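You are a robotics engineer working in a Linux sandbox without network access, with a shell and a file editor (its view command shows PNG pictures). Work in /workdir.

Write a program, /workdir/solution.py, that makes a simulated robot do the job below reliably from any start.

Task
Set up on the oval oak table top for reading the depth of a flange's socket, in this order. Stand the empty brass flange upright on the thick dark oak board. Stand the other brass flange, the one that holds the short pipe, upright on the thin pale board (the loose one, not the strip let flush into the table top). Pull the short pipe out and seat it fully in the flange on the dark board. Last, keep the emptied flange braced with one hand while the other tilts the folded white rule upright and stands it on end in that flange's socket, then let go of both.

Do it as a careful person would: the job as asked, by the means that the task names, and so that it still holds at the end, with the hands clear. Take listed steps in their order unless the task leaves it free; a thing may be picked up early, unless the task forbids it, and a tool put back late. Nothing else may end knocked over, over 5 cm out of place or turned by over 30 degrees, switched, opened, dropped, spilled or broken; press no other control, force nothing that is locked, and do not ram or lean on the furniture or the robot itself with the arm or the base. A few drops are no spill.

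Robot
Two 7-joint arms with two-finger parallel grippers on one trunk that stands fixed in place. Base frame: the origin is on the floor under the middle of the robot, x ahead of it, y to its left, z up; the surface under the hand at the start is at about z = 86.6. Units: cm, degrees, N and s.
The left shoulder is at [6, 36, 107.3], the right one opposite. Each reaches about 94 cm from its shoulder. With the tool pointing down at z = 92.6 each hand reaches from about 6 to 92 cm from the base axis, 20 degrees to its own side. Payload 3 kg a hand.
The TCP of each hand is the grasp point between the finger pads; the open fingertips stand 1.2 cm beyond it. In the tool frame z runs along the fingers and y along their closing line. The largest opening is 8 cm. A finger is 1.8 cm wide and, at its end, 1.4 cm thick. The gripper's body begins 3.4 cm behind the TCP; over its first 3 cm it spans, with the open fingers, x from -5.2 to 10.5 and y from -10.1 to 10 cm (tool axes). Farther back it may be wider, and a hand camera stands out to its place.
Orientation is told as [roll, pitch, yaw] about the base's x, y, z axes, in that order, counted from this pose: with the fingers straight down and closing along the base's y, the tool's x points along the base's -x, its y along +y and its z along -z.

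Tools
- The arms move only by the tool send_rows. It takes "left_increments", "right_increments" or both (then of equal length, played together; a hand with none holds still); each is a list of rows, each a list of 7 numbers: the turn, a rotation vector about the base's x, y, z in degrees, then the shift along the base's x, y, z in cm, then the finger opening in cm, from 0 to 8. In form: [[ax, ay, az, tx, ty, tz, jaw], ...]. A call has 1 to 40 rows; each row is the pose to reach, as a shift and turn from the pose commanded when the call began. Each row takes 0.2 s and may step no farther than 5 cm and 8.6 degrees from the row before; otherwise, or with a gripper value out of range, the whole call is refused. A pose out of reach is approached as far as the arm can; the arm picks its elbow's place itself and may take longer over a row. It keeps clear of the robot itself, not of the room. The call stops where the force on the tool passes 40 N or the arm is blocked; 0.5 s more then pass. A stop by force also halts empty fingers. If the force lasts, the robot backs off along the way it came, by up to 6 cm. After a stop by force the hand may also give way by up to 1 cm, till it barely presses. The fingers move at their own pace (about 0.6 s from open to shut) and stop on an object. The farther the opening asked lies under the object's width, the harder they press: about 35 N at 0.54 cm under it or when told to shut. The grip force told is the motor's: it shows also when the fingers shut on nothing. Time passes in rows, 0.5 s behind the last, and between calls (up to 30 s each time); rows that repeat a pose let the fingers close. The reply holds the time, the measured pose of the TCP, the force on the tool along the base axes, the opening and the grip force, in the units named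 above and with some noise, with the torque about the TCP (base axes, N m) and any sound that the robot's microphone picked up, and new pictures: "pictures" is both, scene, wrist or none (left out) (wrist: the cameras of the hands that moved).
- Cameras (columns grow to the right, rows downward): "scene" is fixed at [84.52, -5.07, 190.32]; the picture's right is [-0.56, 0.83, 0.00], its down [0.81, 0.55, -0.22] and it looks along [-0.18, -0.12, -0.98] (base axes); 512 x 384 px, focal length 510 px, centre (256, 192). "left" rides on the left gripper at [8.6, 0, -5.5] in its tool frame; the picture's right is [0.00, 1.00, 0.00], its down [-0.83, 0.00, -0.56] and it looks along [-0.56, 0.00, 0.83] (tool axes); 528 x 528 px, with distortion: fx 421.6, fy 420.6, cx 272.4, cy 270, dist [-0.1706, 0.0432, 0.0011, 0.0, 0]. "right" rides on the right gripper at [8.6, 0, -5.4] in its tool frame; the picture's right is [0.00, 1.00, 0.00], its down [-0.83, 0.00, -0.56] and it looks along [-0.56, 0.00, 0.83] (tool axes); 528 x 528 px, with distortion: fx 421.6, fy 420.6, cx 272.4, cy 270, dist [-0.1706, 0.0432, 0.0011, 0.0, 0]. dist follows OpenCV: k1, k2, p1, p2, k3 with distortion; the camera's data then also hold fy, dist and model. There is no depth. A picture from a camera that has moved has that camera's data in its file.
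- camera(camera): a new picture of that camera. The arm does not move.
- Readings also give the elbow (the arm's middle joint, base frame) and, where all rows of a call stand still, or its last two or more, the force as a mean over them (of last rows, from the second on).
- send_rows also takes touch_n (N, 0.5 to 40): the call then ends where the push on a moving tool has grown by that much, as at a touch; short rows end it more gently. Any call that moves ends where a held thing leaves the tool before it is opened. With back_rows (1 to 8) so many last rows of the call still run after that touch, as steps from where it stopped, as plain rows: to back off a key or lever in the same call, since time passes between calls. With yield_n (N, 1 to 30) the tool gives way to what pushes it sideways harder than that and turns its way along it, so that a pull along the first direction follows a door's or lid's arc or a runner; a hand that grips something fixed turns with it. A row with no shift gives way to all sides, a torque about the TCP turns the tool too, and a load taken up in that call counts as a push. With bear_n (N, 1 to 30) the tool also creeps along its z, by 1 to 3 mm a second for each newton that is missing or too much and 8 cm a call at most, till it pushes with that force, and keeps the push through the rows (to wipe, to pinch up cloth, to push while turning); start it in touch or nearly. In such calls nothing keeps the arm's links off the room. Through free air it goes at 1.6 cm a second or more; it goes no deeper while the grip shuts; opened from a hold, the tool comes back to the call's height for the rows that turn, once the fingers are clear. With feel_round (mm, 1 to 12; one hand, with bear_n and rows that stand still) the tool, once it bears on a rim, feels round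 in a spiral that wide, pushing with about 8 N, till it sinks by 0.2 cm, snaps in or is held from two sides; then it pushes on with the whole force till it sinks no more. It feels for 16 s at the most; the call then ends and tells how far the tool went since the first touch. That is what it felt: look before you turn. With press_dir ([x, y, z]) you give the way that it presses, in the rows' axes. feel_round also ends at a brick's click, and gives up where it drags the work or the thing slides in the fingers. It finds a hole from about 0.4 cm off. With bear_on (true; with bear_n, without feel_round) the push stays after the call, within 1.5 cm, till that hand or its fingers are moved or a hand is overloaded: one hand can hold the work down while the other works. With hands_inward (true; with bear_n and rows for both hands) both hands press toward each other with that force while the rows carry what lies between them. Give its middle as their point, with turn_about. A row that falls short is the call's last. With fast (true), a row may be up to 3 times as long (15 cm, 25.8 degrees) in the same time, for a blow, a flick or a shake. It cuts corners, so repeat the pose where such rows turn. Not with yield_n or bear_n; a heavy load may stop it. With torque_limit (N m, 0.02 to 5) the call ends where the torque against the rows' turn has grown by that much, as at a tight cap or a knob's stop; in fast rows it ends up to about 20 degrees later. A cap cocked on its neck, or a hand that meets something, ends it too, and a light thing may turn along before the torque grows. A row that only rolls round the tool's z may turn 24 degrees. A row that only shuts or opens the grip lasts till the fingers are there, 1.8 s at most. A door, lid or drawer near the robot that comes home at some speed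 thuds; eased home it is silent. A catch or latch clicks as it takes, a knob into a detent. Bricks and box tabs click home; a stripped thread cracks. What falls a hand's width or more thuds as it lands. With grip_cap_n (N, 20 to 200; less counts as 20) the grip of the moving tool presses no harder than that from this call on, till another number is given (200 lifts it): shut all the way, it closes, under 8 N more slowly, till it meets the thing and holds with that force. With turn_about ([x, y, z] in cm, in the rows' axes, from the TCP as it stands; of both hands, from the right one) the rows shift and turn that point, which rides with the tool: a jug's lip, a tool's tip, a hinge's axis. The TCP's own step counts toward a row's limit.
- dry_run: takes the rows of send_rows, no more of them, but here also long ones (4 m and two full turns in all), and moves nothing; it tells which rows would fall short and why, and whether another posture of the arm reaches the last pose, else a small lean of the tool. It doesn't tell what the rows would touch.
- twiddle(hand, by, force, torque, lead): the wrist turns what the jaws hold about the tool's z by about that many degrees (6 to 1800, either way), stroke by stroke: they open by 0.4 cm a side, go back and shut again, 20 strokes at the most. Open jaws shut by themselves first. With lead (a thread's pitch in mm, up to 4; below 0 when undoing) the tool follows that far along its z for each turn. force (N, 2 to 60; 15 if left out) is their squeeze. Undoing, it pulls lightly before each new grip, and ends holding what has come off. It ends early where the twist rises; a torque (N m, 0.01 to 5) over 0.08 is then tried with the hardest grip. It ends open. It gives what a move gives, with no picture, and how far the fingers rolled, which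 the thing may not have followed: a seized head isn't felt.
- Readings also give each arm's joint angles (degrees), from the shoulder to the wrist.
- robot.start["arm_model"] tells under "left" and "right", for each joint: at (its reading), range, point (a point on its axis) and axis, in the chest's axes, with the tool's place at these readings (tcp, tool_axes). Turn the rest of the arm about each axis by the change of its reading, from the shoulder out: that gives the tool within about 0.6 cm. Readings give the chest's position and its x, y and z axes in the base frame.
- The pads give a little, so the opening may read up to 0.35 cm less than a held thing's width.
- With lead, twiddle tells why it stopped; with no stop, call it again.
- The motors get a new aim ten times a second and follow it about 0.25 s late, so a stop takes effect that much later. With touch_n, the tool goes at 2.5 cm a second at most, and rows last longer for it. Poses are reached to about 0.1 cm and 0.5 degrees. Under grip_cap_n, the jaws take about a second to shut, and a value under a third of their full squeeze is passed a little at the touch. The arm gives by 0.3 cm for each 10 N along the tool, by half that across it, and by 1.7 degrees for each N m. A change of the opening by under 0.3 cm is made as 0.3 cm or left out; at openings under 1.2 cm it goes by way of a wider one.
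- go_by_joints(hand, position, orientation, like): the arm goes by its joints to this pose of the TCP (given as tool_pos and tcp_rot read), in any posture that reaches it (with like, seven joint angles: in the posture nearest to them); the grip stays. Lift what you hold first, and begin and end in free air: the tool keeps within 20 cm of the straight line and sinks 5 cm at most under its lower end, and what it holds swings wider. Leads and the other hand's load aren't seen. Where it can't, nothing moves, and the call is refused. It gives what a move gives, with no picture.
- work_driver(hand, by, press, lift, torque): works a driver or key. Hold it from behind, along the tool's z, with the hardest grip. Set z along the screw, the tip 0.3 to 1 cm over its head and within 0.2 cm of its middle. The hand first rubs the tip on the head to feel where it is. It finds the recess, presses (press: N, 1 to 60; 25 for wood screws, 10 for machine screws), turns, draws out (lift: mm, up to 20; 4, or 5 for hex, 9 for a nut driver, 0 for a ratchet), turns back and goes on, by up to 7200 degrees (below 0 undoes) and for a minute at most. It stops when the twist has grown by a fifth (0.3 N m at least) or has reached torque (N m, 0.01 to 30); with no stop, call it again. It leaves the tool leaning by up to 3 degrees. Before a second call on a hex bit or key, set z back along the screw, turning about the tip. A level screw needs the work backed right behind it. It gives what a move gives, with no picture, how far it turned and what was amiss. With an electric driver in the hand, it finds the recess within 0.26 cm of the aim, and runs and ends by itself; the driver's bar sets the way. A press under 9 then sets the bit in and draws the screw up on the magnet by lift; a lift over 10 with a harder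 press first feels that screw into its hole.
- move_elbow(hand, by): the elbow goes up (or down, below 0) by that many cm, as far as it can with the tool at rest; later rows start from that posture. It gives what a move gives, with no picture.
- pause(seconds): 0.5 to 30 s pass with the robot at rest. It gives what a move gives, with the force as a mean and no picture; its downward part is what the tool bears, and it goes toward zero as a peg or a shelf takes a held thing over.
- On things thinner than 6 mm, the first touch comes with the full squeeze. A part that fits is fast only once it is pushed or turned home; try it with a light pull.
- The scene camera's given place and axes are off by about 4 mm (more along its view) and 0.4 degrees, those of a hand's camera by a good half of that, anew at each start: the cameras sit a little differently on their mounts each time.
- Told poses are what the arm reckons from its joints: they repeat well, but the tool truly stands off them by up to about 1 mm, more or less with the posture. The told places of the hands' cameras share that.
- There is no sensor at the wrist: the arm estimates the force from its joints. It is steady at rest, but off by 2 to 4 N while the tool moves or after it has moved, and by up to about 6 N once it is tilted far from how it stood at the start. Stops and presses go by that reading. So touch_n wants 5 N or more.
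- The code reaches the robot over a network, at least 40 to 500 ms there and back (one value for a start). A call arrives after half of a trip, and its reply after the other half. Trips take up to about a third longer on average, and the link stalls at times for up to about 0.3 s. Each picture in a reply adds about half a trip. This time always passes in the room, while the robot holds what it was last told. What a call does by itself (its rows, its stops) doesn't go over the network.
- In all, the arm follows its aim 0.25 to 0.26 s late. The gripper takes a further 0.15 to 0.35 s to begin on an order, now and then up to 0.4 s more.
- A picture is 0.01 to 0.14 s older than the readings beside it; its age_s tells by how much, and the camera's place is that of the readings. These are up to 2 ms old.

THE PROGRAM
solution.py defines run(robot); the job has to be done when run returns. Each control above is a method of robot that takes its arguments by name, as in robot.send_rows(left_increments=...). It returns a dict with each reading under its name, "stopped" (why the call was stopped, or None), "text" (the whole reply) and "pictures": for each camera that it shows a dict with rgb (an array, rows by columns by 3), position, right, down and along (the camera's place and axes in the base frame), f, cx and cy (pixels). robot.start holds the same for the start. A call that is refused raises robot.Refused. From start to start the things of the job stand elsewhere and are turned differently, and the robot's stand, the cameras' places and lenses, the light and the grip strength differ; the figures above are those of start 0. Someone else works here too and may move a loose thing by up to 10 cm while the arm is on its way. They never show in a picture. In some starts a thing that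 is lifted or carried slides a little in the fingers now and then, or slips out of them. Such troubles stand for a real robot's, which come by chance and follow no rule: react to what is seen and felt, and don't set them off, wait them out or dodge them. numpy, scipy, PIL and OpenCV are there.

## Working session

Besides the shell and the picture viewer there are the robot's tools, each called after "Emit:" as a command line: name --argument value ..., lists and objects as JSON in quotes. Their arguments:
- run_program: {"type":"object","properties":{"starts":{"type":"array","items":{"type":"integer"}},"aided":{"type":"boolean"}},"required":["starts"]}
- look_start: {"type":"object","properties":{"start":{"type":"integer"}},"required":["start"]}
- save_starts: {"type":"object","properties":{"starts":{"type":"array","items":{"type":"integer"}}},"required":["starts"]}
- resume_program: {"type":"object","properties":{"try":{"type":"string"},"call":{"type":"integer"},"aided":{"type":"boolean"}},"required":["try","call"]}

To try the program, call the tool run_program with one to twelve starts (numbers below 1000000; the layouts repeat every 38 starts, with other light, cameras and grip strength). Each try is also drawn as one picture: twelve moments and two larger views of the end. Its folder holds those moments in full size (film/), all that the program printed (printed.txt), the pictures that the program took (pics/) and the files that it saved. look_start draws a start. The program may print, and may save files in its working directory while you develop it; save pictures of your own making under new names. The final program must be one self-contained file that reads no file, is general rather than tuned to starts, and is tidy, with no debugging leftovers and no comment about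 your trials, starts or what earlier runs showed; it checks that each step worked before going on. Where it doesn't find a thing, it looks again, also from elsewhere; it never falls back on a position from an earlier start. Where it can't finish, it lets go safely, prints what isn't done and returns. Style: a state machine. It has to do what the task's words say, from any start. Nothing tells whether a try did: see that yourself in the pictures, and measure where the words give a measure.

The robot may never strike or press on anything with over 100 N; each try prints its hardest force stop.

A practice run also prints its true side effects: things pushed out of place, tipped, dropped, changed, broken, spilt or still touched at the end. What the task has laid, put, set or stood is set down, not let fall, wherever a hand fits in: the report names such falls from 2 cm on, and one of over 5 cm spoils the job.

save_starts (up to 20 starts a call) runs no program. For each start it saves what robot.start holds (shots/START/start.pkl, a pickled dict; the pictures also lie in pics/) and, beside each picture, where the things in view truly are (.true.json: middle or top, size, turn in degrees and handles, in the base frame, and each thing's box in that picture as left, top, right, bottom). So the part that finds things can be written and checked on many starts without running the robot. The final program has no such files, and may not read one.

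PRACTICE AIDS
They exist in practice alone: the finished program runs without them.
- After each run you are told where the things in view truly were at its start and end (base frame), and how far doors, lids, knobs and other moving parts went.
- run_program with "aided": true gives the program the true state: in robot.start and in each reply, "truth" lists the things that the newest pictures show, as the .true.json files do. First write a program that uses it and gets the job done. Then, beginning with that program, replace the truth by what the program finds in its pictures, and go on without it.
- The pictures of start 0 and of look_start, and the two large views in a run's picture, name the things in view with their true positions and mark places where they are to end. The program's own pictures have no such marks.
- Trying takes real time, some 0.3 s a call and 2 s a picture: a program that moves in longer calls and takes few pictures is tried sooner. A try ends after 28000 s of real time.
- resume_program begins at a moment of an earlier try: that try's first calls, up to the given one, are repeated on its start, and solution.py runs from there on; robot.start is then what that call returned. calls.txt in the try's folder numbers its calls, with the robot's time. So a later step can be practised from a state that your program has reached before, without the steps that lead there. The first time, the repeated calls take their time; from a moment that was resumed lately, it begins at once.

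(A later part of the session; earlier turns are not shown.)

View /workdir/runs/006_start2/film.png

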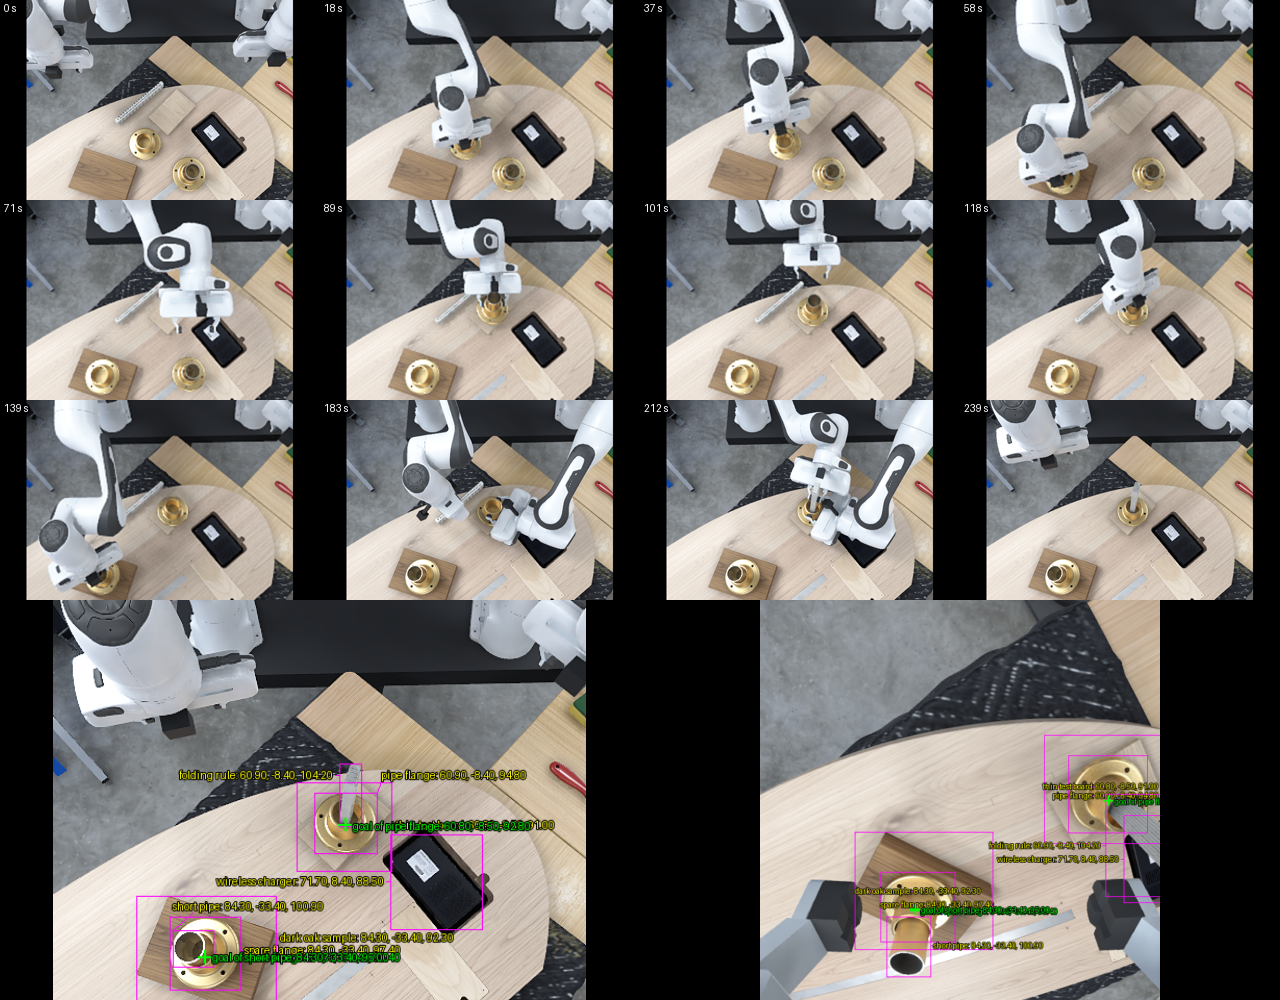

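```bash
cd /workdir/runs/006_start2; sed -n 7,19p printed.txt | cut -c1-200; sed -n 25,30p printed.txt | cut -c1-200;  sed -n 46,52p printed.txt | cut -c1-200
```

```text
  t10.5 send_rows right 5 [70.03, -19.77, 105.19] F [-0.5, 0.3, 1.4] w 8.01 0.1 q [12, 13, 3, 109, -1, 43, 0]   
STATE grasp empty flange 10.5
  t17.6 send_rows right 25 [72.73, -19.19, 94.41] F [-0.1, 0.2, 1.6] w 8.01 0.1 q [12, 26, 3, 107, -1, 33, 0]   
  t19.6 send_rows right 2 [72.7, -19.18, 94.42] F [0.9, 1.5, 0.6] w 6.51 38.9 q [12, 26, 3, 107, -1, 33, 0]   
STATE carry empty flange 19.6
  t22.3 send_rows right 4 [72.82, -19.14, 97.36] F [0.7, 0.5, 1.2] w 6.54 0.1 q [12, 23, 3, 106, -1, 36, 0]   
carry: the empty flange is no longer in the fingers
STATE recover empty flange 22.3
  t24.8 send_rows right 9 [72.76, -19.15, 115.61] F [-0.5, 0.2, -7.3] w 6.47 38.0 q [11, 14, 3, 91, 0, 60, -1]   
  t26.3 send_rows right 2 [72.78, -19.17, 115.66] F [-0.9, 0.3, 1.8] w 7.98 0.0 q [11, 15, 3, 91, 0, 60, -1]   
  t27.2 send_rows left 1 [51.99, 22.02, 126.46] F [1.1, 0.6, -0.1] w 8.01 0.0 q [12, -11, 5, 102, -1, 93, -31]   
  t28.4 send_rows left 2 [51.99, 22.02, 126.46] F [1.1, 0.6, 0.0] w 8.01 0.1 q [12, -11, 5, 102, -1, 93, -31]   
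STATE survey empty flange 28.4
STATE grasp empty flange 36.6
  t43.7 send_rows right 25 [72.88, -19.12, 94.53] F [-0.1, 0.5, 2.4] w 7.98 0.0 q [14, 26, 0, 107, 0, 32, -1]   
  t45.2 send_rows right 2 [72.87, -19.13, 94.54] F [0.5, 0.3, 2.1] w 6.51 38.9 q [14, 26, 0, 107, 0, 32, -1]   
STATE carry empty flange 45.2
  t47.8 send_rows right 4 [72.83, -19.18, 97.11] F [-0.6, -0.3, -7.8] w 6.51 39.1 q [14, 24, 0, 106, 0, 35, -1]   
  t51.6 send_rows right 15 [84.27, -33.37, 100.92] F [-0.6, -0.2, -6.6] w 6.51 39.2 q [1, 38, 0, 76, 5, 51, -16]   
  t72.7 send_rows right 7 [73.66, -3.51, 100.43] F [-1.5, 0.1, 2.3] w 8.01 0.0 q [32, 28, -7, 100, -110, 23, -53]   
STATE grasp pipe flange 72.7
  t79.9 send_rows right 25 [83.41, -3.5, 95.61] F [-1.5, 0.9, 1.9] w 8.01 0.0 q [26, 48, -6, 76, -102, 18, -63]   
  t81.9 send_rows right 2 [83.41, -3.5, 95.64] F [-0.9, 1.1, 1.8] w 6.47 39.6 q [26, 48, -6, 76, -102, 18, -63]   
STATE carry pipe flange 81.9
  t84.8 send_rows right 4 [83.4, -3.46, 98.16] F [-1.1, -0.4, -10.4] w 6.47 38.7 q [26, 45, -5, 77, -99, 18, -67]   
  t89.3 send_rows right 19 [60.22, -8.6, 99.42] F [0.8, -1.0, -10.2] w 6.47 38.8 q [34, 8, -5, 130, -122, 31, -39]   
```

```bash
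cd /workdir; ls; ls dev runs; wc -l dev/*.py; cat dev/p1_geo.py
```

```text
dev
montage.py
pics
runs
shots
solution.py
start0
truth.py
view
dev:
aided_eyes.py
base.py
e1.py
e2.py
e3.py
kin0.py
p1_geo.py
p2_arm.py
p3_plan.py
p5_body.py
p6_job.py
t1.py
t2.py
t3.py
tail_aided.py

runs:
003_start0
004_start0
004_start1
004_start2
005_start21
006_start2
   34 dev/aided_eyes.py
   37 dev/base.py
   37 dev/e1.py
   37 dev/e2.py
   16 dev/e3.py
   26 dev/kin0.py
  210 dev/p1_geo.py
  132 dev/p2_arm.py
  240 dev/p3_plan.py
   87 dev/p5_body.py
  255 dev/p6_job.py
   15 dev/t1.py
   25 dev/t2.py
   36 dev/t3.py
    5 dev/tail_aided.py
 1192 total
"""Set up two brass flanges, a short pipe and a folded rule for reading a socket's depth.

A state machine drives the job. Things are found by fitting their edges in the pictures,
and every move is planned on a model of the arms before it is sent. Units: cm, degrees, N.
"""
import itertools
import math
from dataclasses import dataclass

import cv2
import numpy as np

# ---------------------------------------------------------------- the things of the job

SPARE, HOLDER, PIPE, RULE = "empty flange", "pipe flange", "short pipe", "folded rule"
DARK, PALE = "dark board", "pale board"

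TABLE_Z = 90.4
PLATE_RADIUS, PLATE_HEIGHT = 5.95, 0.95
HUB_RADIUS, BORE_RADIUS, FLANGE_HEIGHT, SOCKET_DEPTH = 3.3, 2.55, 6.5, 5.62
PIPE_RADIUS, PIPE_LENGTH = 2.4, 11.7

# Half sizes. A thing's frame lies at its middle, with z up when it stands as the job wants it.
HALF = {
    SPARE: np.array([PLATE_RADIUS, PLATE_RADIUS, FLANGE_HEIGHT / 2]),
    HOLDER: np.array([PLATE_RADIUS, PLATE_RADIUS, FLANGE_HEIGHT / 2]),
    PIPE: np.array([PIPE_RADIUS, PIPE_RADIUS, PIPE_LENGTH / 2]),
    RULE: np.array([1.7, 0.85, 11.75]),
    DARK: np.array([10.0, 7.0, 1.9]),
    PALE: np.array([8.0, 5.0, 0.6]),
}

# Round things as stacked cylinders: (radius, foot, top).
FLANGE_STACK = [(PLATE_RADIUS, -FLANGE_HEIGHT / 2, PLATE_HEIGHT - FLANGE_HEIGHT / 2),
                (HUB_RADIUS, -FLANGE_HEIGHT / 2, FLANGE_HEIGHT / 2)]
STACKS = {SPARE: FLANGE_STACK, HOLDER: FLANGE_STACK,
          PIPE: [(PIPE_RADIUS, -PIPE_LENGTH / 2, PIPE_LENGTH / 2)]}

# The steps in their order: what goes on or into what.
STEPS = [(SPARE, DARK), (HOLDER, PALE), (PIPE, SPARE), (RULE, HOLDER)]


# ---------------------------------------------------------------- geometry
# Poses are 4 x 4 matrices; all helpers also take stacks of them.

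X, Y, Z = np.eye(3)
FINGERS_DOWN = np.diag([-1.0, 1.0, -1.0])


def length(v):
    return np.sqrt(np.einsum("...i,...i->...", v, v))


def unit(v):
    return v / np.maximum(length(v), 1e-9)[..., None]


def rotation(vector):
    """Matrix of a rotation vector in degrees."""
    v = np.radians(np.asarray(vector, float))
    angle = length(v)[..., None, None]
    k = np.cross(np.eye(3), unit(v)[..., None, :])
    return np.eye(3) + np.sin(angle) * k + (1 - np.cos(angle)) * (k @ k)


def turn(axis, degrees):
    return rotation(np.asarray(degrees, float)[..., None] * axis)


def rotation_vector(R):
    v = np.stack([R[..., 2, 1] - R[..., 1, 2], R[..., 0, 2] - R[..., 2, 0],
                  R[..., 1, 0] - R[..., 0, 1]], -1)
    angle = np.arctan2(length(v), np.trace(R, axis1=-2, axis2=-1) - 1)
    return unit(v) * np.degrees(angle)[..., None]


def pose(R=np.eye(3), p=np.zeros(3)):
    R, p = np.asarray(R, float), np.asarray(p, float)
    T = np.zeros(np.broadcast_shapes(R.shape[:-2], p.shape[:-1]) + (4, 4))
    T[..., :3, :3], T[..., :3, 3], T[..., 3, 3] = R, p, 1
    return T


def axes(T):
    return T[..., :3, :3]


def place(T):
    return T[..., :3, 3]


def inverse(T):
    R = axes(T).swapaxes(-1, -2)
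    return pose(R, -np.einsum("...ij,...j->...i", R, place(T)))


def apply(T, points):
    return points @ axes(T).swapaxes(-1, -2) + place(T)[..., None, :]


def shifted(T, by):
    return pose(axes(T), place(T) + by)


def difference(A, B):
    """Rotation vector and shift that lead from pose A to pose B, in base axes."""
    return rotation_vector(axes(B) @ axes(A).swapaxes(-1, -2)), place(B) - place(A)


def tilt_of(T):
    return np.degrees(np.arccos(np.clip(T[..., 2, 2], -1, 1)))


def righting(T):
    """Rotation vector of the shortest turn that brings a pose's z upright."""
    return unit(np.cross(T[..., :3, 2], Z)) * tilt_of(T)[..., None]


def leg(A, B, step, angle_step, eased=False):
    """Poses from A (left out) to B on a straight way, along a new axis before the matrices."""
    spin, shift = difference(A, B)
    steps = max(length(shift).max() / step, length(spin).max() / angle_step)
    count = max(1, math.ceil(steps * (1.3 if eased else 1)))
    u = np.arange(1, count + 1) / count
    if eased:
        u = u - 0.3 * np.sin(2 * np.pi * u) / (2 * np.pi)
    u = u[:, None]
    return pose(rotation(u * spin[..., None, :]) @ axes(A)[..., None, :, :],
                place(A)[..., None, :] + u * shift[..., None, :])


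def legs(keys, step=3.0, angle_step=12.0):
    """A path through key poses, and for each of its poses the number of its leg."""
    parts = [leg(a, b, step, angle_step) for a, b in zip(keys, keys[1:])]
    numbers = np.concatenate([np.full(part.shape[-3], i) for i, part in enumerate(parts)])
    return np.concatenate(parts, -3), numbers


def tool_axes(heading, tilt, camera_up):
    """Fingers leaning by tilt from straight down toward heading, closing level."""
    return (turn(Z, heading) @ turn(Y, -np.asarray(tilt, float)) @ FINGERS_DOWN
            @ turn(Z, 180.0 * np.asarray(camera_up)))


def from_told(position, angles):
    roll, pitch, yaw = angles
    return pose(turn(Z, yaw) @ turn(Y, pitch) @ turn(X, roll) @ FINGERS_DOWN, position)


def to_told(T):
    R = axes(T) @ FINGERS_DOWN
    angles = [math.atan2(R[2, 1], R[2, 2]), math.asin(np.clip(-R[2, 0], -1, 1)),
              math.atan2(R[1, 0], R[0, 0])]
    return place(T).tolist(), np.degrees(angles).tolist()


def ring(radius, z, count):
    a = np.arange(count) * 2 * np.pi / count
    return np.stack([radius * np.cos(a), radius * np.sin(a), np.full(count, z)], -1)


def grid(*values):
    return np.array(list(itertools.product(*values)), float)


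def distance_to(name, T, points):
    """Signed distance from points to a thing that stands at T."""
    local = (points - place(T)) @ axes(T)
    if name not in STACKS:
        d = np.abs(local) - HALF[name]
        return length(np.maximum(d, 0)) + np.minimum(d.max(-1), 0)
    radial = np.hypot(local[..., 0], local[..., 1])
    best = np.inf
    for radius, foot, top in STACKS[name]:
        dr, dz = radial - radius, np.abs(local[..., 2] - (foot + top) / 2) - (top - foot) / 2
        d = np.hypot(np.maximum(dr, 0), np.maximum(dz, 0)) + np.minimum(np.maximum(dr, dz), 0)
        best = np.minimum(best, d)
    return best


def skin(name):
    """Points over a thing's surface, in its own frame."""
    half = HALF[name]
    if name not in STACKS:
        return grid(*[np.linspace(-h, h, max(2, round(h * 0.8))) for h in half])
    points = [np.array([[0, 0, -half[2]], [0, 0, half[2]]])]
    for radius, foot, top in STACKS[name]:
        for z in np.linspace(foot, top, max(2, round((top - foot) / 3))):
            points.append(ring(radius, z, round(radius * 2.7)))
    return np.concatenate(points)


SKIN = {name: skin(name) for name in HALF}


def seat(name, base, base_pose):
    """Pose of a thing that stands on a board or on the floor of a flange's socket."""
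    level = HALF[base][2] - (SOCKET_DEPTH if base in STACKS else 0)
    return base_pose @ pose(p=(level + HALF[name][2]) * Z)


def foot_of(name, T):
    """Middle of a thing's lower end."""
    return place(T) - HALF[name][2] * T[:3, 2] * np.sign(T[2, 2])


def in_socket(name, T, flange_pose):
    """Whether a thing's lower end lies inside a flange's socket."""
    x, y, z = apply(inverse(flange_pose), foot_of(name, T)[None])[0]
    return math.hypot(x, y) < BORE_RADIUS and abs(z) < FLANGE_HEIGHT / 2 and abs(T[2, 2]) > 0.7
```

```bash
cd /workdir; cat dev/p2_arm.py dev/p3_plan.py
```

```text
# ---------------------------------------------------------------- model of an arm

# The right hand as balls (x, y, z, radius) in its tool frame; the left one is its mirror image.
HAND_BALLS = np.array(
    [(0, y, z, 1.85) for y in np.linspace(-8.4, 8.4, 9) for z in (-5.25, -7.4, -9.5)]
    + [(x, y, -3.9, 0.5) for x in (-0.95, 0.95) for y in (-9, -1.5, 0, 1.5, 9)]
    + [(-4, y, z, 1.6) for y in (-0.6, 0.6) for z in (-5.6, -7)]
    + [(4.5, 0, -8.7, 0.9), (6.5, 0, -7.9, 0.9), (9.4, 0, -6.5, 2.05)]
    + [(-1.2, -6.5, -13, 2.5), (1.2, -6.5, -13, 2.5), (0, 7.5, -11.5, 1.6)]
    + [(0, 0, -13.6, 5.0), (0, 0, -17.5, 4.7), (0, 0, -21.5, 4.8), (0, 0, -25, 5.0)])
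# A finger as balls (x, y beyond the pad's face, z, radius).
FINGER_BALLS = np.array([(-0.3, 0.7, 0.55, 0.75), (0.3, 0.7, 0.55, 0.75),
                         (0, 1.2, -1.2, 1.0), (0, 1.7, -2.8, 1.15)])
# The forearm as balls (back from the wrist, to the side of its bracket, radius).
FOREARM_BALLS = np.array([(0, -0.5, 5.5), (0, 4, 5.4), (0, 8, 5.4), (7, 9, 4.0), (13, 8, 3.8),
                          (19, 4.5, 5.5), (25, 0, 6.0), (31, 0, 6.2)])
FINGERS = slice(0, 2 * len(FINGER_BALLS))
LEVER = 20.0          # weighs a turn against a shift in the inverse kinematics
STRAIGHT_ELBOW = 30.0
ARM_LENGTH, WRIST_BACK, WRIST_ASIDE = 71.9, 20.7, 8.8


class Arm:
    """Kinematics and bulk of one arm, for whole stacks of postures at once."""

    def __init__(self, side, start):
        model = start["arm_model"][side]
        chest = np.array(start["chest position"])
        self.side = side
        self.mirror = 1.0 if side == "right" else -1.0
        self.at = np.array(model["at"])
        self.low, self.high = np.array(model["range"]).T
        self.low[3] = STRAIGHT_ELBOW
        self.points = np.array(model["point"]) + chest
        self.axes = unit(np.array(model["axis"]))
        self.crosses = np.cross(np.eye(3), self.axes[:, None, :])
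        u, _, v = np.linalg.svd(np.array(model["tool_axes"]).T)
        self.tool = pose(u @ v, np.array(model["tcp"]) + chest)
        self.shoulder = self.points[0]

    def chain(self, q):
        """Tool poses, and a point and the direction of each joint's axis."""
        angle = np.radians(q - self.at)[..., None, None]
        turns = (np.eye(3) + np.sin(angle) * self.crosses
                 + (1 - np.cos(angle)) * (self.crosses @ self.crosses))
        R, t = np.broadcast_to(np.eye(3), q.shape[:-1] + (3, 3)), 0.0
        points, directions = [], []
        for j in range(7):
            points.append(R @ self.points[j] + t)
            directions.append(R @ self.axes[j])
            R = R @ turns[..., j, :, :]
            t = points[-1] - R @ self.points[j]
        return pose(R, t) @ self.tool, np.stack(points, -2), np.stack(directions, -2)

    def nudge(self, q, goal):
        """One least-motion step toward a tool pose, as the arm's own control makes it."""
        tool, points, directions = self.chain(q)
        spin, shift = difference(tool, goal)
        error = np.concatenate([shift, LEVER * np.radians(spin)], -1)
        J = np.concatenate([np.cross(directions, place(tool)[..., None, :] - points),
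                            LEVER * directions], -1)
        step = J @ np.linalg.solve(J.swapaxes(-1, -2) @ J + np.eye(6), error[..., None])
        step = np.degrees(step[..., 0])
        step *= np.minimum(1, 25 / np.maximum(np.abs(step).max(-1, keepdims=True), 1e-9))
        return q + step, length(error)

    def solve(self, goals):
        """Different postures that reach the goals, and for each the index of its goal."""
        seeds = np.array([(-0.4 * swivel, 25, swivel, 85, roll, 40, 0)
                          for swivel in (-50, 0, 50) for roll in (-110, 0, 110)], float)
        index = np.repeat(np.arange(len(goals)), len(seeds))
        q = np.tile(seeds, (len(goals), 1))
        q[:, 0] += self.mirror * self.heading_to(place(goals[index]))
        for _ in range(30):
            q, error = self.nudge(q, goals[index])
            q[:, :6] = np.clip(q[:, :6], self.low[:6] + 3, self.high[:6] - 3)
        q[:, 6] = (q[:, 6] - self.low[6]) % 360 + self.low[6]
        good = (error < 0.05) & np.isfinite(self.strain(q))
        q, index = q[good], index[good]
        _, first = np.unique(np.c_[index, np.round(q[:, [2, 4]] / 25)], axis=0, return_index=True)
        return q[first], index[first]

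    def track(self, q, path):
        """Postures along tool paths, and the worst strain on each (infinite if it falls short)."""
        postures, worst = [], self.strain(q)
        for k in range(path.shape[-3]):
            before = q
            for _ in range(2):
                q, error = self.nudge(q, path[..., k, :, :])
            lost = (error > 1.2) | (np.abs(q - before).max(-1) > 28)
            worst = np.where(lost, np.inf, np.maximum(worst, self.strain(q)))
            postures.append(q)
        return np.stack(postures, -2), worst

    def strain(self, q):
        """Cost of a posture: high near a joint's limit or with the elbow swung far round."""
        margin = np.minimum(q - self.low, self.high - q)
        cost = 6 * (np.clip(1 - margin / 22, 0, 1) ** 2).sum(-1) + 0.6 * (q[..., 2] / 60) ** 2
        return np.where(margin.min(-1) < 2, np.inf, cost)

    def stretch(self, tool):
        """A quick cost for tool poses near the end of the arm's reach; infinite beyond it."""
        d = self.shoulder - place(tool) + WRIST_BACK * tool[..., :3, 2]
        along = np.einsum("...i,...i->...", d, tool[..., :3, 2])
        across = np.sqrt(np.maximum(length(d) ** 2 - along ** 2, 0)) - WRIST_ASIDE
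        spare = ARM_LENGTH - np.hypot(along, across)
        return np.where(spare < 0.05, np.inf, 3 * np.clip(1 - spare / 2.5, 0, 1) ** 2)

    def heading_to(self, point):
        d = point - self.shoulder
        return np.degrees(np.arctan2(d[..., 1], d[..., 0]))

    def hand_balls(self, jaw):
        """Fingers first, then the rest of the hand, in the tool frame."""
        finger = FINGER_BALLS + [0, jaw / 2, 0, 0]
        return np.concatenate([finger, finger * [1, -1, 1, 1], HAND_BALLS * [1, self.mirror, 1, 1]])

    def balls(self, q, jaw):
        """Centres and radii of the balls that fill the whole arm."""
        tool, points, directions = self.chain(q)
        hand = self.hand_balls(jaw)
        upper, elbow, wrist = points[..., 2:3, :], points[..., 3:4, :], points[..., 4:5, :]
        back, aside, radii = FOREARM_BALLS.T
        forearm = wrist + self.mirror * (aside[:, None] * directions[..., 5:6, :]
                                         - back[:, None] * directions[..., 4:5, :])
        hinge = 4.5 * directions[..., 3:4, :]
        rest = [elbow + hinge, elbow - hinge, upper, (2 * upper + self.shoulder) / 3,
                (upper + 2 * self.shoulder) / 3]
        return (np.concatenate([apply(tool, hand[:, :3]), forearm] + rest, -2),
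                np.concatenate([hand[:, 3], radii, np.full(len(rest), 7.0)]))


# ---------------------------------------------------------------- planning

BACK_OFF = 11.0       # the hand comes and goes along its fingers, over this distance
PERCH_Z = 116.0       # height from which the arm changes its posture
HEADROOM = 2.6        # a carried thing passes this far over others, in case it slides
TIGHTEST = 0.45       # least gap between the robot and a thing that it does not grasp
ARM_GAP = 1.5         # least gap between the two arms
UPSIDE_DOWN = pose(turn(Y, 180.0))


class Trouble(Exception):
    """A step did not go as planned."""


class Room:
    """What a moving arm has to keep clear of: the table, the things and the other arm."""

    def __init__(self, things, other_arm):
        self.things = list(things)
        self.other_arm = other_arm

    def without(self, *names):
        return Room([thing for thing in self.things if thing[0] not in names], self.other_arm)

    def plus(self, name, T):
        return Room(self.things + [(name, T)], self.other_arm)

    def gap(self, centres, radii=0.0, arm_gap=ARM_GAP):
        """Smallest gap of each set of balls; gaps over a few centimetres are not exact."""
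        radii = np.broadcast_to(radii, centres.shape[:-1])
        under = centres[..., 2] - radii
        gaps = under - TABLE_Z
        for name, T in self.things:
            near = under < apply(T, SKIN[name])[:, 2].max() + 4
            gaps[near] = np.minimum(gaps[near], distance_to(name, T, centres[near]) - radii[near])
        others, sizes = self.other_arm
        reach = radii[..., None] + 9
        near = ((centres > others.min(0) - reach) & (centres < others.max(0) + reach)).all(-1)
        a = centres[near]
        squares = (a * a).sum(1)[:, None] + (others * others).sum(1) - 2 * a @ others.T
        apart = (np.sqrt(np.maximum(squares, 0)) - sizes).min(1, initial=np.inf) - radii[near]
        gaps[near] = np.minimum(gaps[near], apart - arm_gap + TIGHTEST)
        return gaps.min(-1)


def crowding(gap):
    """Cost of passing something with this gap."""
    return np.where(gap < TIGHTEST, np.inf, 1.2 * np.clip(2.5 - gap, 0, None) ** 2)


@dataclass
class Grips:
    """Ways to hold one thing: the tool's pose in the thing's frame, with a cost for each."""
    tool: np.ndarray
    cost: np.ndarray
    width: float
    jaw: float

    @classmethod
    def of(cls, table, cost, width, jaw):
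        """From rows of heading, tilt, camera up, height, and set-back from the thing's axis."""
        heading, tilt, camera_up, height, back = table.T
        p = height[:, None] * Z - back[:, None] * (turn(Z, heading) @ X)
        return cls(pose(tool_axes(heading, tilt, camera_up), p), cost, width, jaw)


HEADINGS = np.arange(-180, 180, 15)


def flange_grips(with_pipe):
    """By the hub; a pipe in it leaves room only for a hand that comes from the side."""
    top = FLANGE_HEIGHT / 2
    if with_pipe:
        table = grid(HEADINGS, (58, 64, 70), (1,), (top - 1.3, top - 1.9), (0.55,))
        cost = np.abs(table[:, 1] - 64) / 10 + (table[:, 3] - top + 1.9)
    else:
        shapes = [(0, 2.5, 0), (15, 2.4, 0.05), (30, 2.2, 0.15), (42, 1.9, 0.3), (54, 1.9, 0.45),
                  (66, 1.9, 0.55)]
        table = np.array([(heading, tilt, up, top - depth, back) for heading in HEADINGS
                          for tilt, depth, back in shapes for up in (0, 1)])
        cost = table[:, 1] / 30 + 0.7 * table[:, 2]
    return Grips.of(table, cost, 2 * HUB_RADIUS, 8.0)


def brace_grips():
    """By the hub with a nearly level hand, which leaves the space over the socket free."""
    table = grid(HEADINGS, (76, 81, 86), (1,), (FLANGE_HEIGHT / 2 - 1.3,), (0.65,))
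    return Grips.of(table, np.abs(table[:, 1] - 82) / 8, 2 * HUB_RADIUS, 8.0)


def pipe_grips():
    """By the upper end, or by the side nearer to the middle."""
    shapes = [(0, 2.6, 0), (15, 2.5, 0.05), (28, 2.3, 0.15), (40, 2.0, 0.25), (52, 2.0, 0.4),
              (64, 3.6, 0.5), (76, 3.8, 0.3), (90, 3.8, 0.2)]
    table = np.array([(heading, tilt, up, PIPE_LENGTH / 2 - depth, back) for heading in HEADINGS
                      for tilt, depth, back in shapes for up in (0, 1)])
    return Grips.of(table, table[:, 1] / 25 + 1.5 * table[:, 2], 2 * PIPE_RADIUS, 7.5)


def rule_grips(flat):
    """Across the rule, a little above its middle; across its width only if it lies flat."""
    headings, backs = ((90, 270), (0.7, 0.95)) if flat else ((0, 180), (0.3, 0.7))
    table = grid(headings, (66, 76, 88), (0, 1), (1.0, 3.0, 5.0, 7.0), backs)
    cost = (table[:, 1] - 66) / 25 + 0.5 * table[:, 2] + 0.06 * table[:, 3] ** 2 + table[:, 4]
    width = 2 * HALF[RULE][0 if flat else 1]
    return Grips.of(table, cost, width, width + 2.4)


@dataclass
class Reach:
    """One way to take hold of a thing."""
    thing: np.ndarray     # its pose, with z toward the end that is to be on top
    grip: np.ndarray
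    posture: np.ndarray   # at the grip
    perch: np.ndarray     # the posture to come down from
    cost: float


def way_out(tool):
    """Key poses from a grip back along the fingers and up to the perch."""
    back = tool @ pose(p=-BACK_OFF * Z)
    rise = np.maximum(PERCH_Z - place(back)[..., 2], 1.0)
    return [tool, back, shifted(back, rise[..., None] * Z)]


def find_reaches(arm, room, name, T, grips):
    """All ways in which the arm gets to a grip on a thing, the cheapest first."""
    tools = T @ grips.tool
    hand = arm.hand_balls(grips.jaw)
    centres, radii = apply(tools, hand[:, :3]), hand[:, 3]
    others = room.without(name)
    own = (distance_to(name, T, centres) - radii)[:, FINGERS.stop:].min(-1)
    tips = others.gap(centres[:, FINGERS], radii[FINGERS])
    aside = (np.degrees(np.arctan2(tools[:, 1, 2], tools[:, 0, 2]))
             - arm.heading_to(place(T)) + 180) % 360 - 180
    backward = (np.abs(aside) > 125) & (tools[:, 2, 2] > -0.8)
    usable = np.flatnonzero((own > 0.15) & (tips > 0.15) & ~backward)
    if not len(usable):
        return []
    q, index = arm.solve(tools[usable])
    index = usable[index]
    if not len(q):
        return []
    path, _ = legs(way_out(tools[index]))
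    postures, strain = arm.track(q, path)
    centres, radii = arm.balls(np.concatenate([q[:, None], postures], 1), grips.jaw)
    body = slice(FINGERS.stop, None)
    cost = grips.cost[index] + strain + crowding(others.gap(centres[..., body, :], radii[body]).min(-1))
    cost[others.gap(centres[..., FINGERS, :], radii[FINGERS]).min(-1) < 0.15] = np.inf
    return [Reach(T, grips.tool[index[i]], q[i], postures[i, -1], cost[i])
            for i in np.argsort(cost) if np.isfinite(cost[i])]


def find_routes(room, name, T, goal, rise, lift, yaws, inland):
    """Ways for a thing alone from T to a standing place: lift, three legs across, and down.

    It is turned upright on the middle leg. `lift` frees it from where it is, and `rise` is the
    height over the goal from which it goes down. Returns key poses and a cost for each route.
    """
    lying = tilt_of(T) > 45
    heights = (0.0, 2.5, 5.0, 8.0, 12.0)
    steps = (-16, -8, 0, 8, 16) if lying else (-10, 0, 10)
    yaw, dx, dy, extra = grid(yaws if lying else (0,), steps, steps, heights).T
    start = place(T) + lift
    hover = goal + rise * Z
    bow = np.stack([dx, dy, 0 * dx], -1)

    def keys_of(yaw, bow, extra):
        low = (start[2] if lying else max(start[2], hover[2])) + extra
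        high = np.maximum(low, hover[2] + (extra / 2 if lying else 0))
        points = [start + 0 * bow, (2 * start + hover) / 3 + bow, (start + 2 * hover) / 3 + bow,
                  hover + 0 * bow]
        keys = [T + 0 * pose(p=bow), shifted(T, lift + 0 * bow)]
        for k, point in enumerate(points):
            point[:, 2] = low if k < 2 else high
            R = rotation(righting(T) * (k >= 2)) @ axes(T)
            keys.append(pose(turn(Z, yaw * k / 3) @ R, point))
        return keys + [pose(axes(keys[-1]), goal)]

    keys = keys_of(yaw, bow, extra)
    path, _ = legs(keys[2:-1], 4.0, 20.0)
    gap = room.gap(apply(path, SKIN[name]), arm_gap=0.0).min(-1)
    travel = sum(length(place(b) - place(a)) for a, b in zip(keys, keys[1:]))
    astray = length((place(keys[3]) + place(keys[4]))[:, :2] / 2 - inland[:2])
    cost = 0.05 * travel + 0.2 * extra + (0.05 * astray if lying else 0) + 1.5 * np.clip(2.4 - gap, 0, None) ** 2
    cost[gap < 1.2] = np.inf
    best = [i for value in np.unique(yaw)
            for i in np.argsort(np.where(yaw == value, cost, np.inf))[:3] if yaw[i] == value]
    best = np.array([i for i in best if np.isfinite(cost[i])], int)
    yaw = yaw[best]
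    if not lying:
        best, yaw = np.repeat(best, len(yaws)), np.tile(yaws, len(best))
    return np.stack(keys_of(yaw, bow[best], extra[best]), 1), cost[best] + np.abs(yaw) / 150


@dataclass
class Carry:
    """A reach together with the route on which the thing is then carried."""
    reach: Reach
    keys: np.ndarray      # the thing's key poses, from where it is to where it is to stand
    cost: float


def find_carry(arm, room, reaches, routes, jaw):
    """The cheapest pair of a reach and a route that the arm can follow and withdraw from."""
    keys, route_cost = routes
    if not len(reaches) or not len(keys):
        return None
    grips = np.array([reach.grip for reach in reaches])
    r, k = grid(range(len(reaches)), range(len(keys))).astype(int).T
    last = keys[k, -1] @ grips[r]
    aside = (np.degrees(np.arctan2(last[:, 1, 2], last[:, 0, 2]))
             - arm.heading_to(place(last)) + 180) % 360 - 180
    hand = arm.hand_balls(jaw)[FINGERS.stop:]
    prior = (np.array([reach.cost for reach in reaches])[r] + route_cost[k]
             + (aside / 90) ** 2 * (1 + last[:, 2, 2]) + arm.stretch(keys[k, -2] @ grips[r]))
    prior[room.gap(apply(last, hand[:, :3]), hand[:, 3]) < TIGHTEST] = np.inf
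    order = [i for i in np.argsort(prior)[:9000] if np.isfinite(prior[i])]
    best = None
    for first in range(0, len(order), 300):
        chunk = np.array(order[first:first + 300])
        if best and best.cost < prior[chunk[0]] + 1.0 + first / 600:
            break
        things, held = keys[k[chunk]], grips[r[chunk]]
        carried, _ = legs(list(things.swapaxes(0, 1)))
        leaving, _ = legs(way_out(things[:, -1] @ held)[:2])
        path = np.concatenate([carried @ held[:, None], leaving], 1)
        postures, strain = arm.track(np.array([reaches[i].posture for i in r[chunk]]), path)
        cost = prior[chunk] + strain
        good = np.flatnonzero(np.isfinite(cost))
        if not len(good):
            continue
        centres, radii = arm.balls(postures[good], jaw)
        cost = cost[good] + crowding(room.gap(centres[..., FINGERS.stop:, :], radii[FINGERS.stop:]).min(-1))
        i = np.argmin(cost)
        if np.isfinite(cost[i]) and (best is None or cost[i] < best.cost):
            best = Carry(reaches[r[chunk[good[i]]]], things[good[i]], cost[i])
    return best
```

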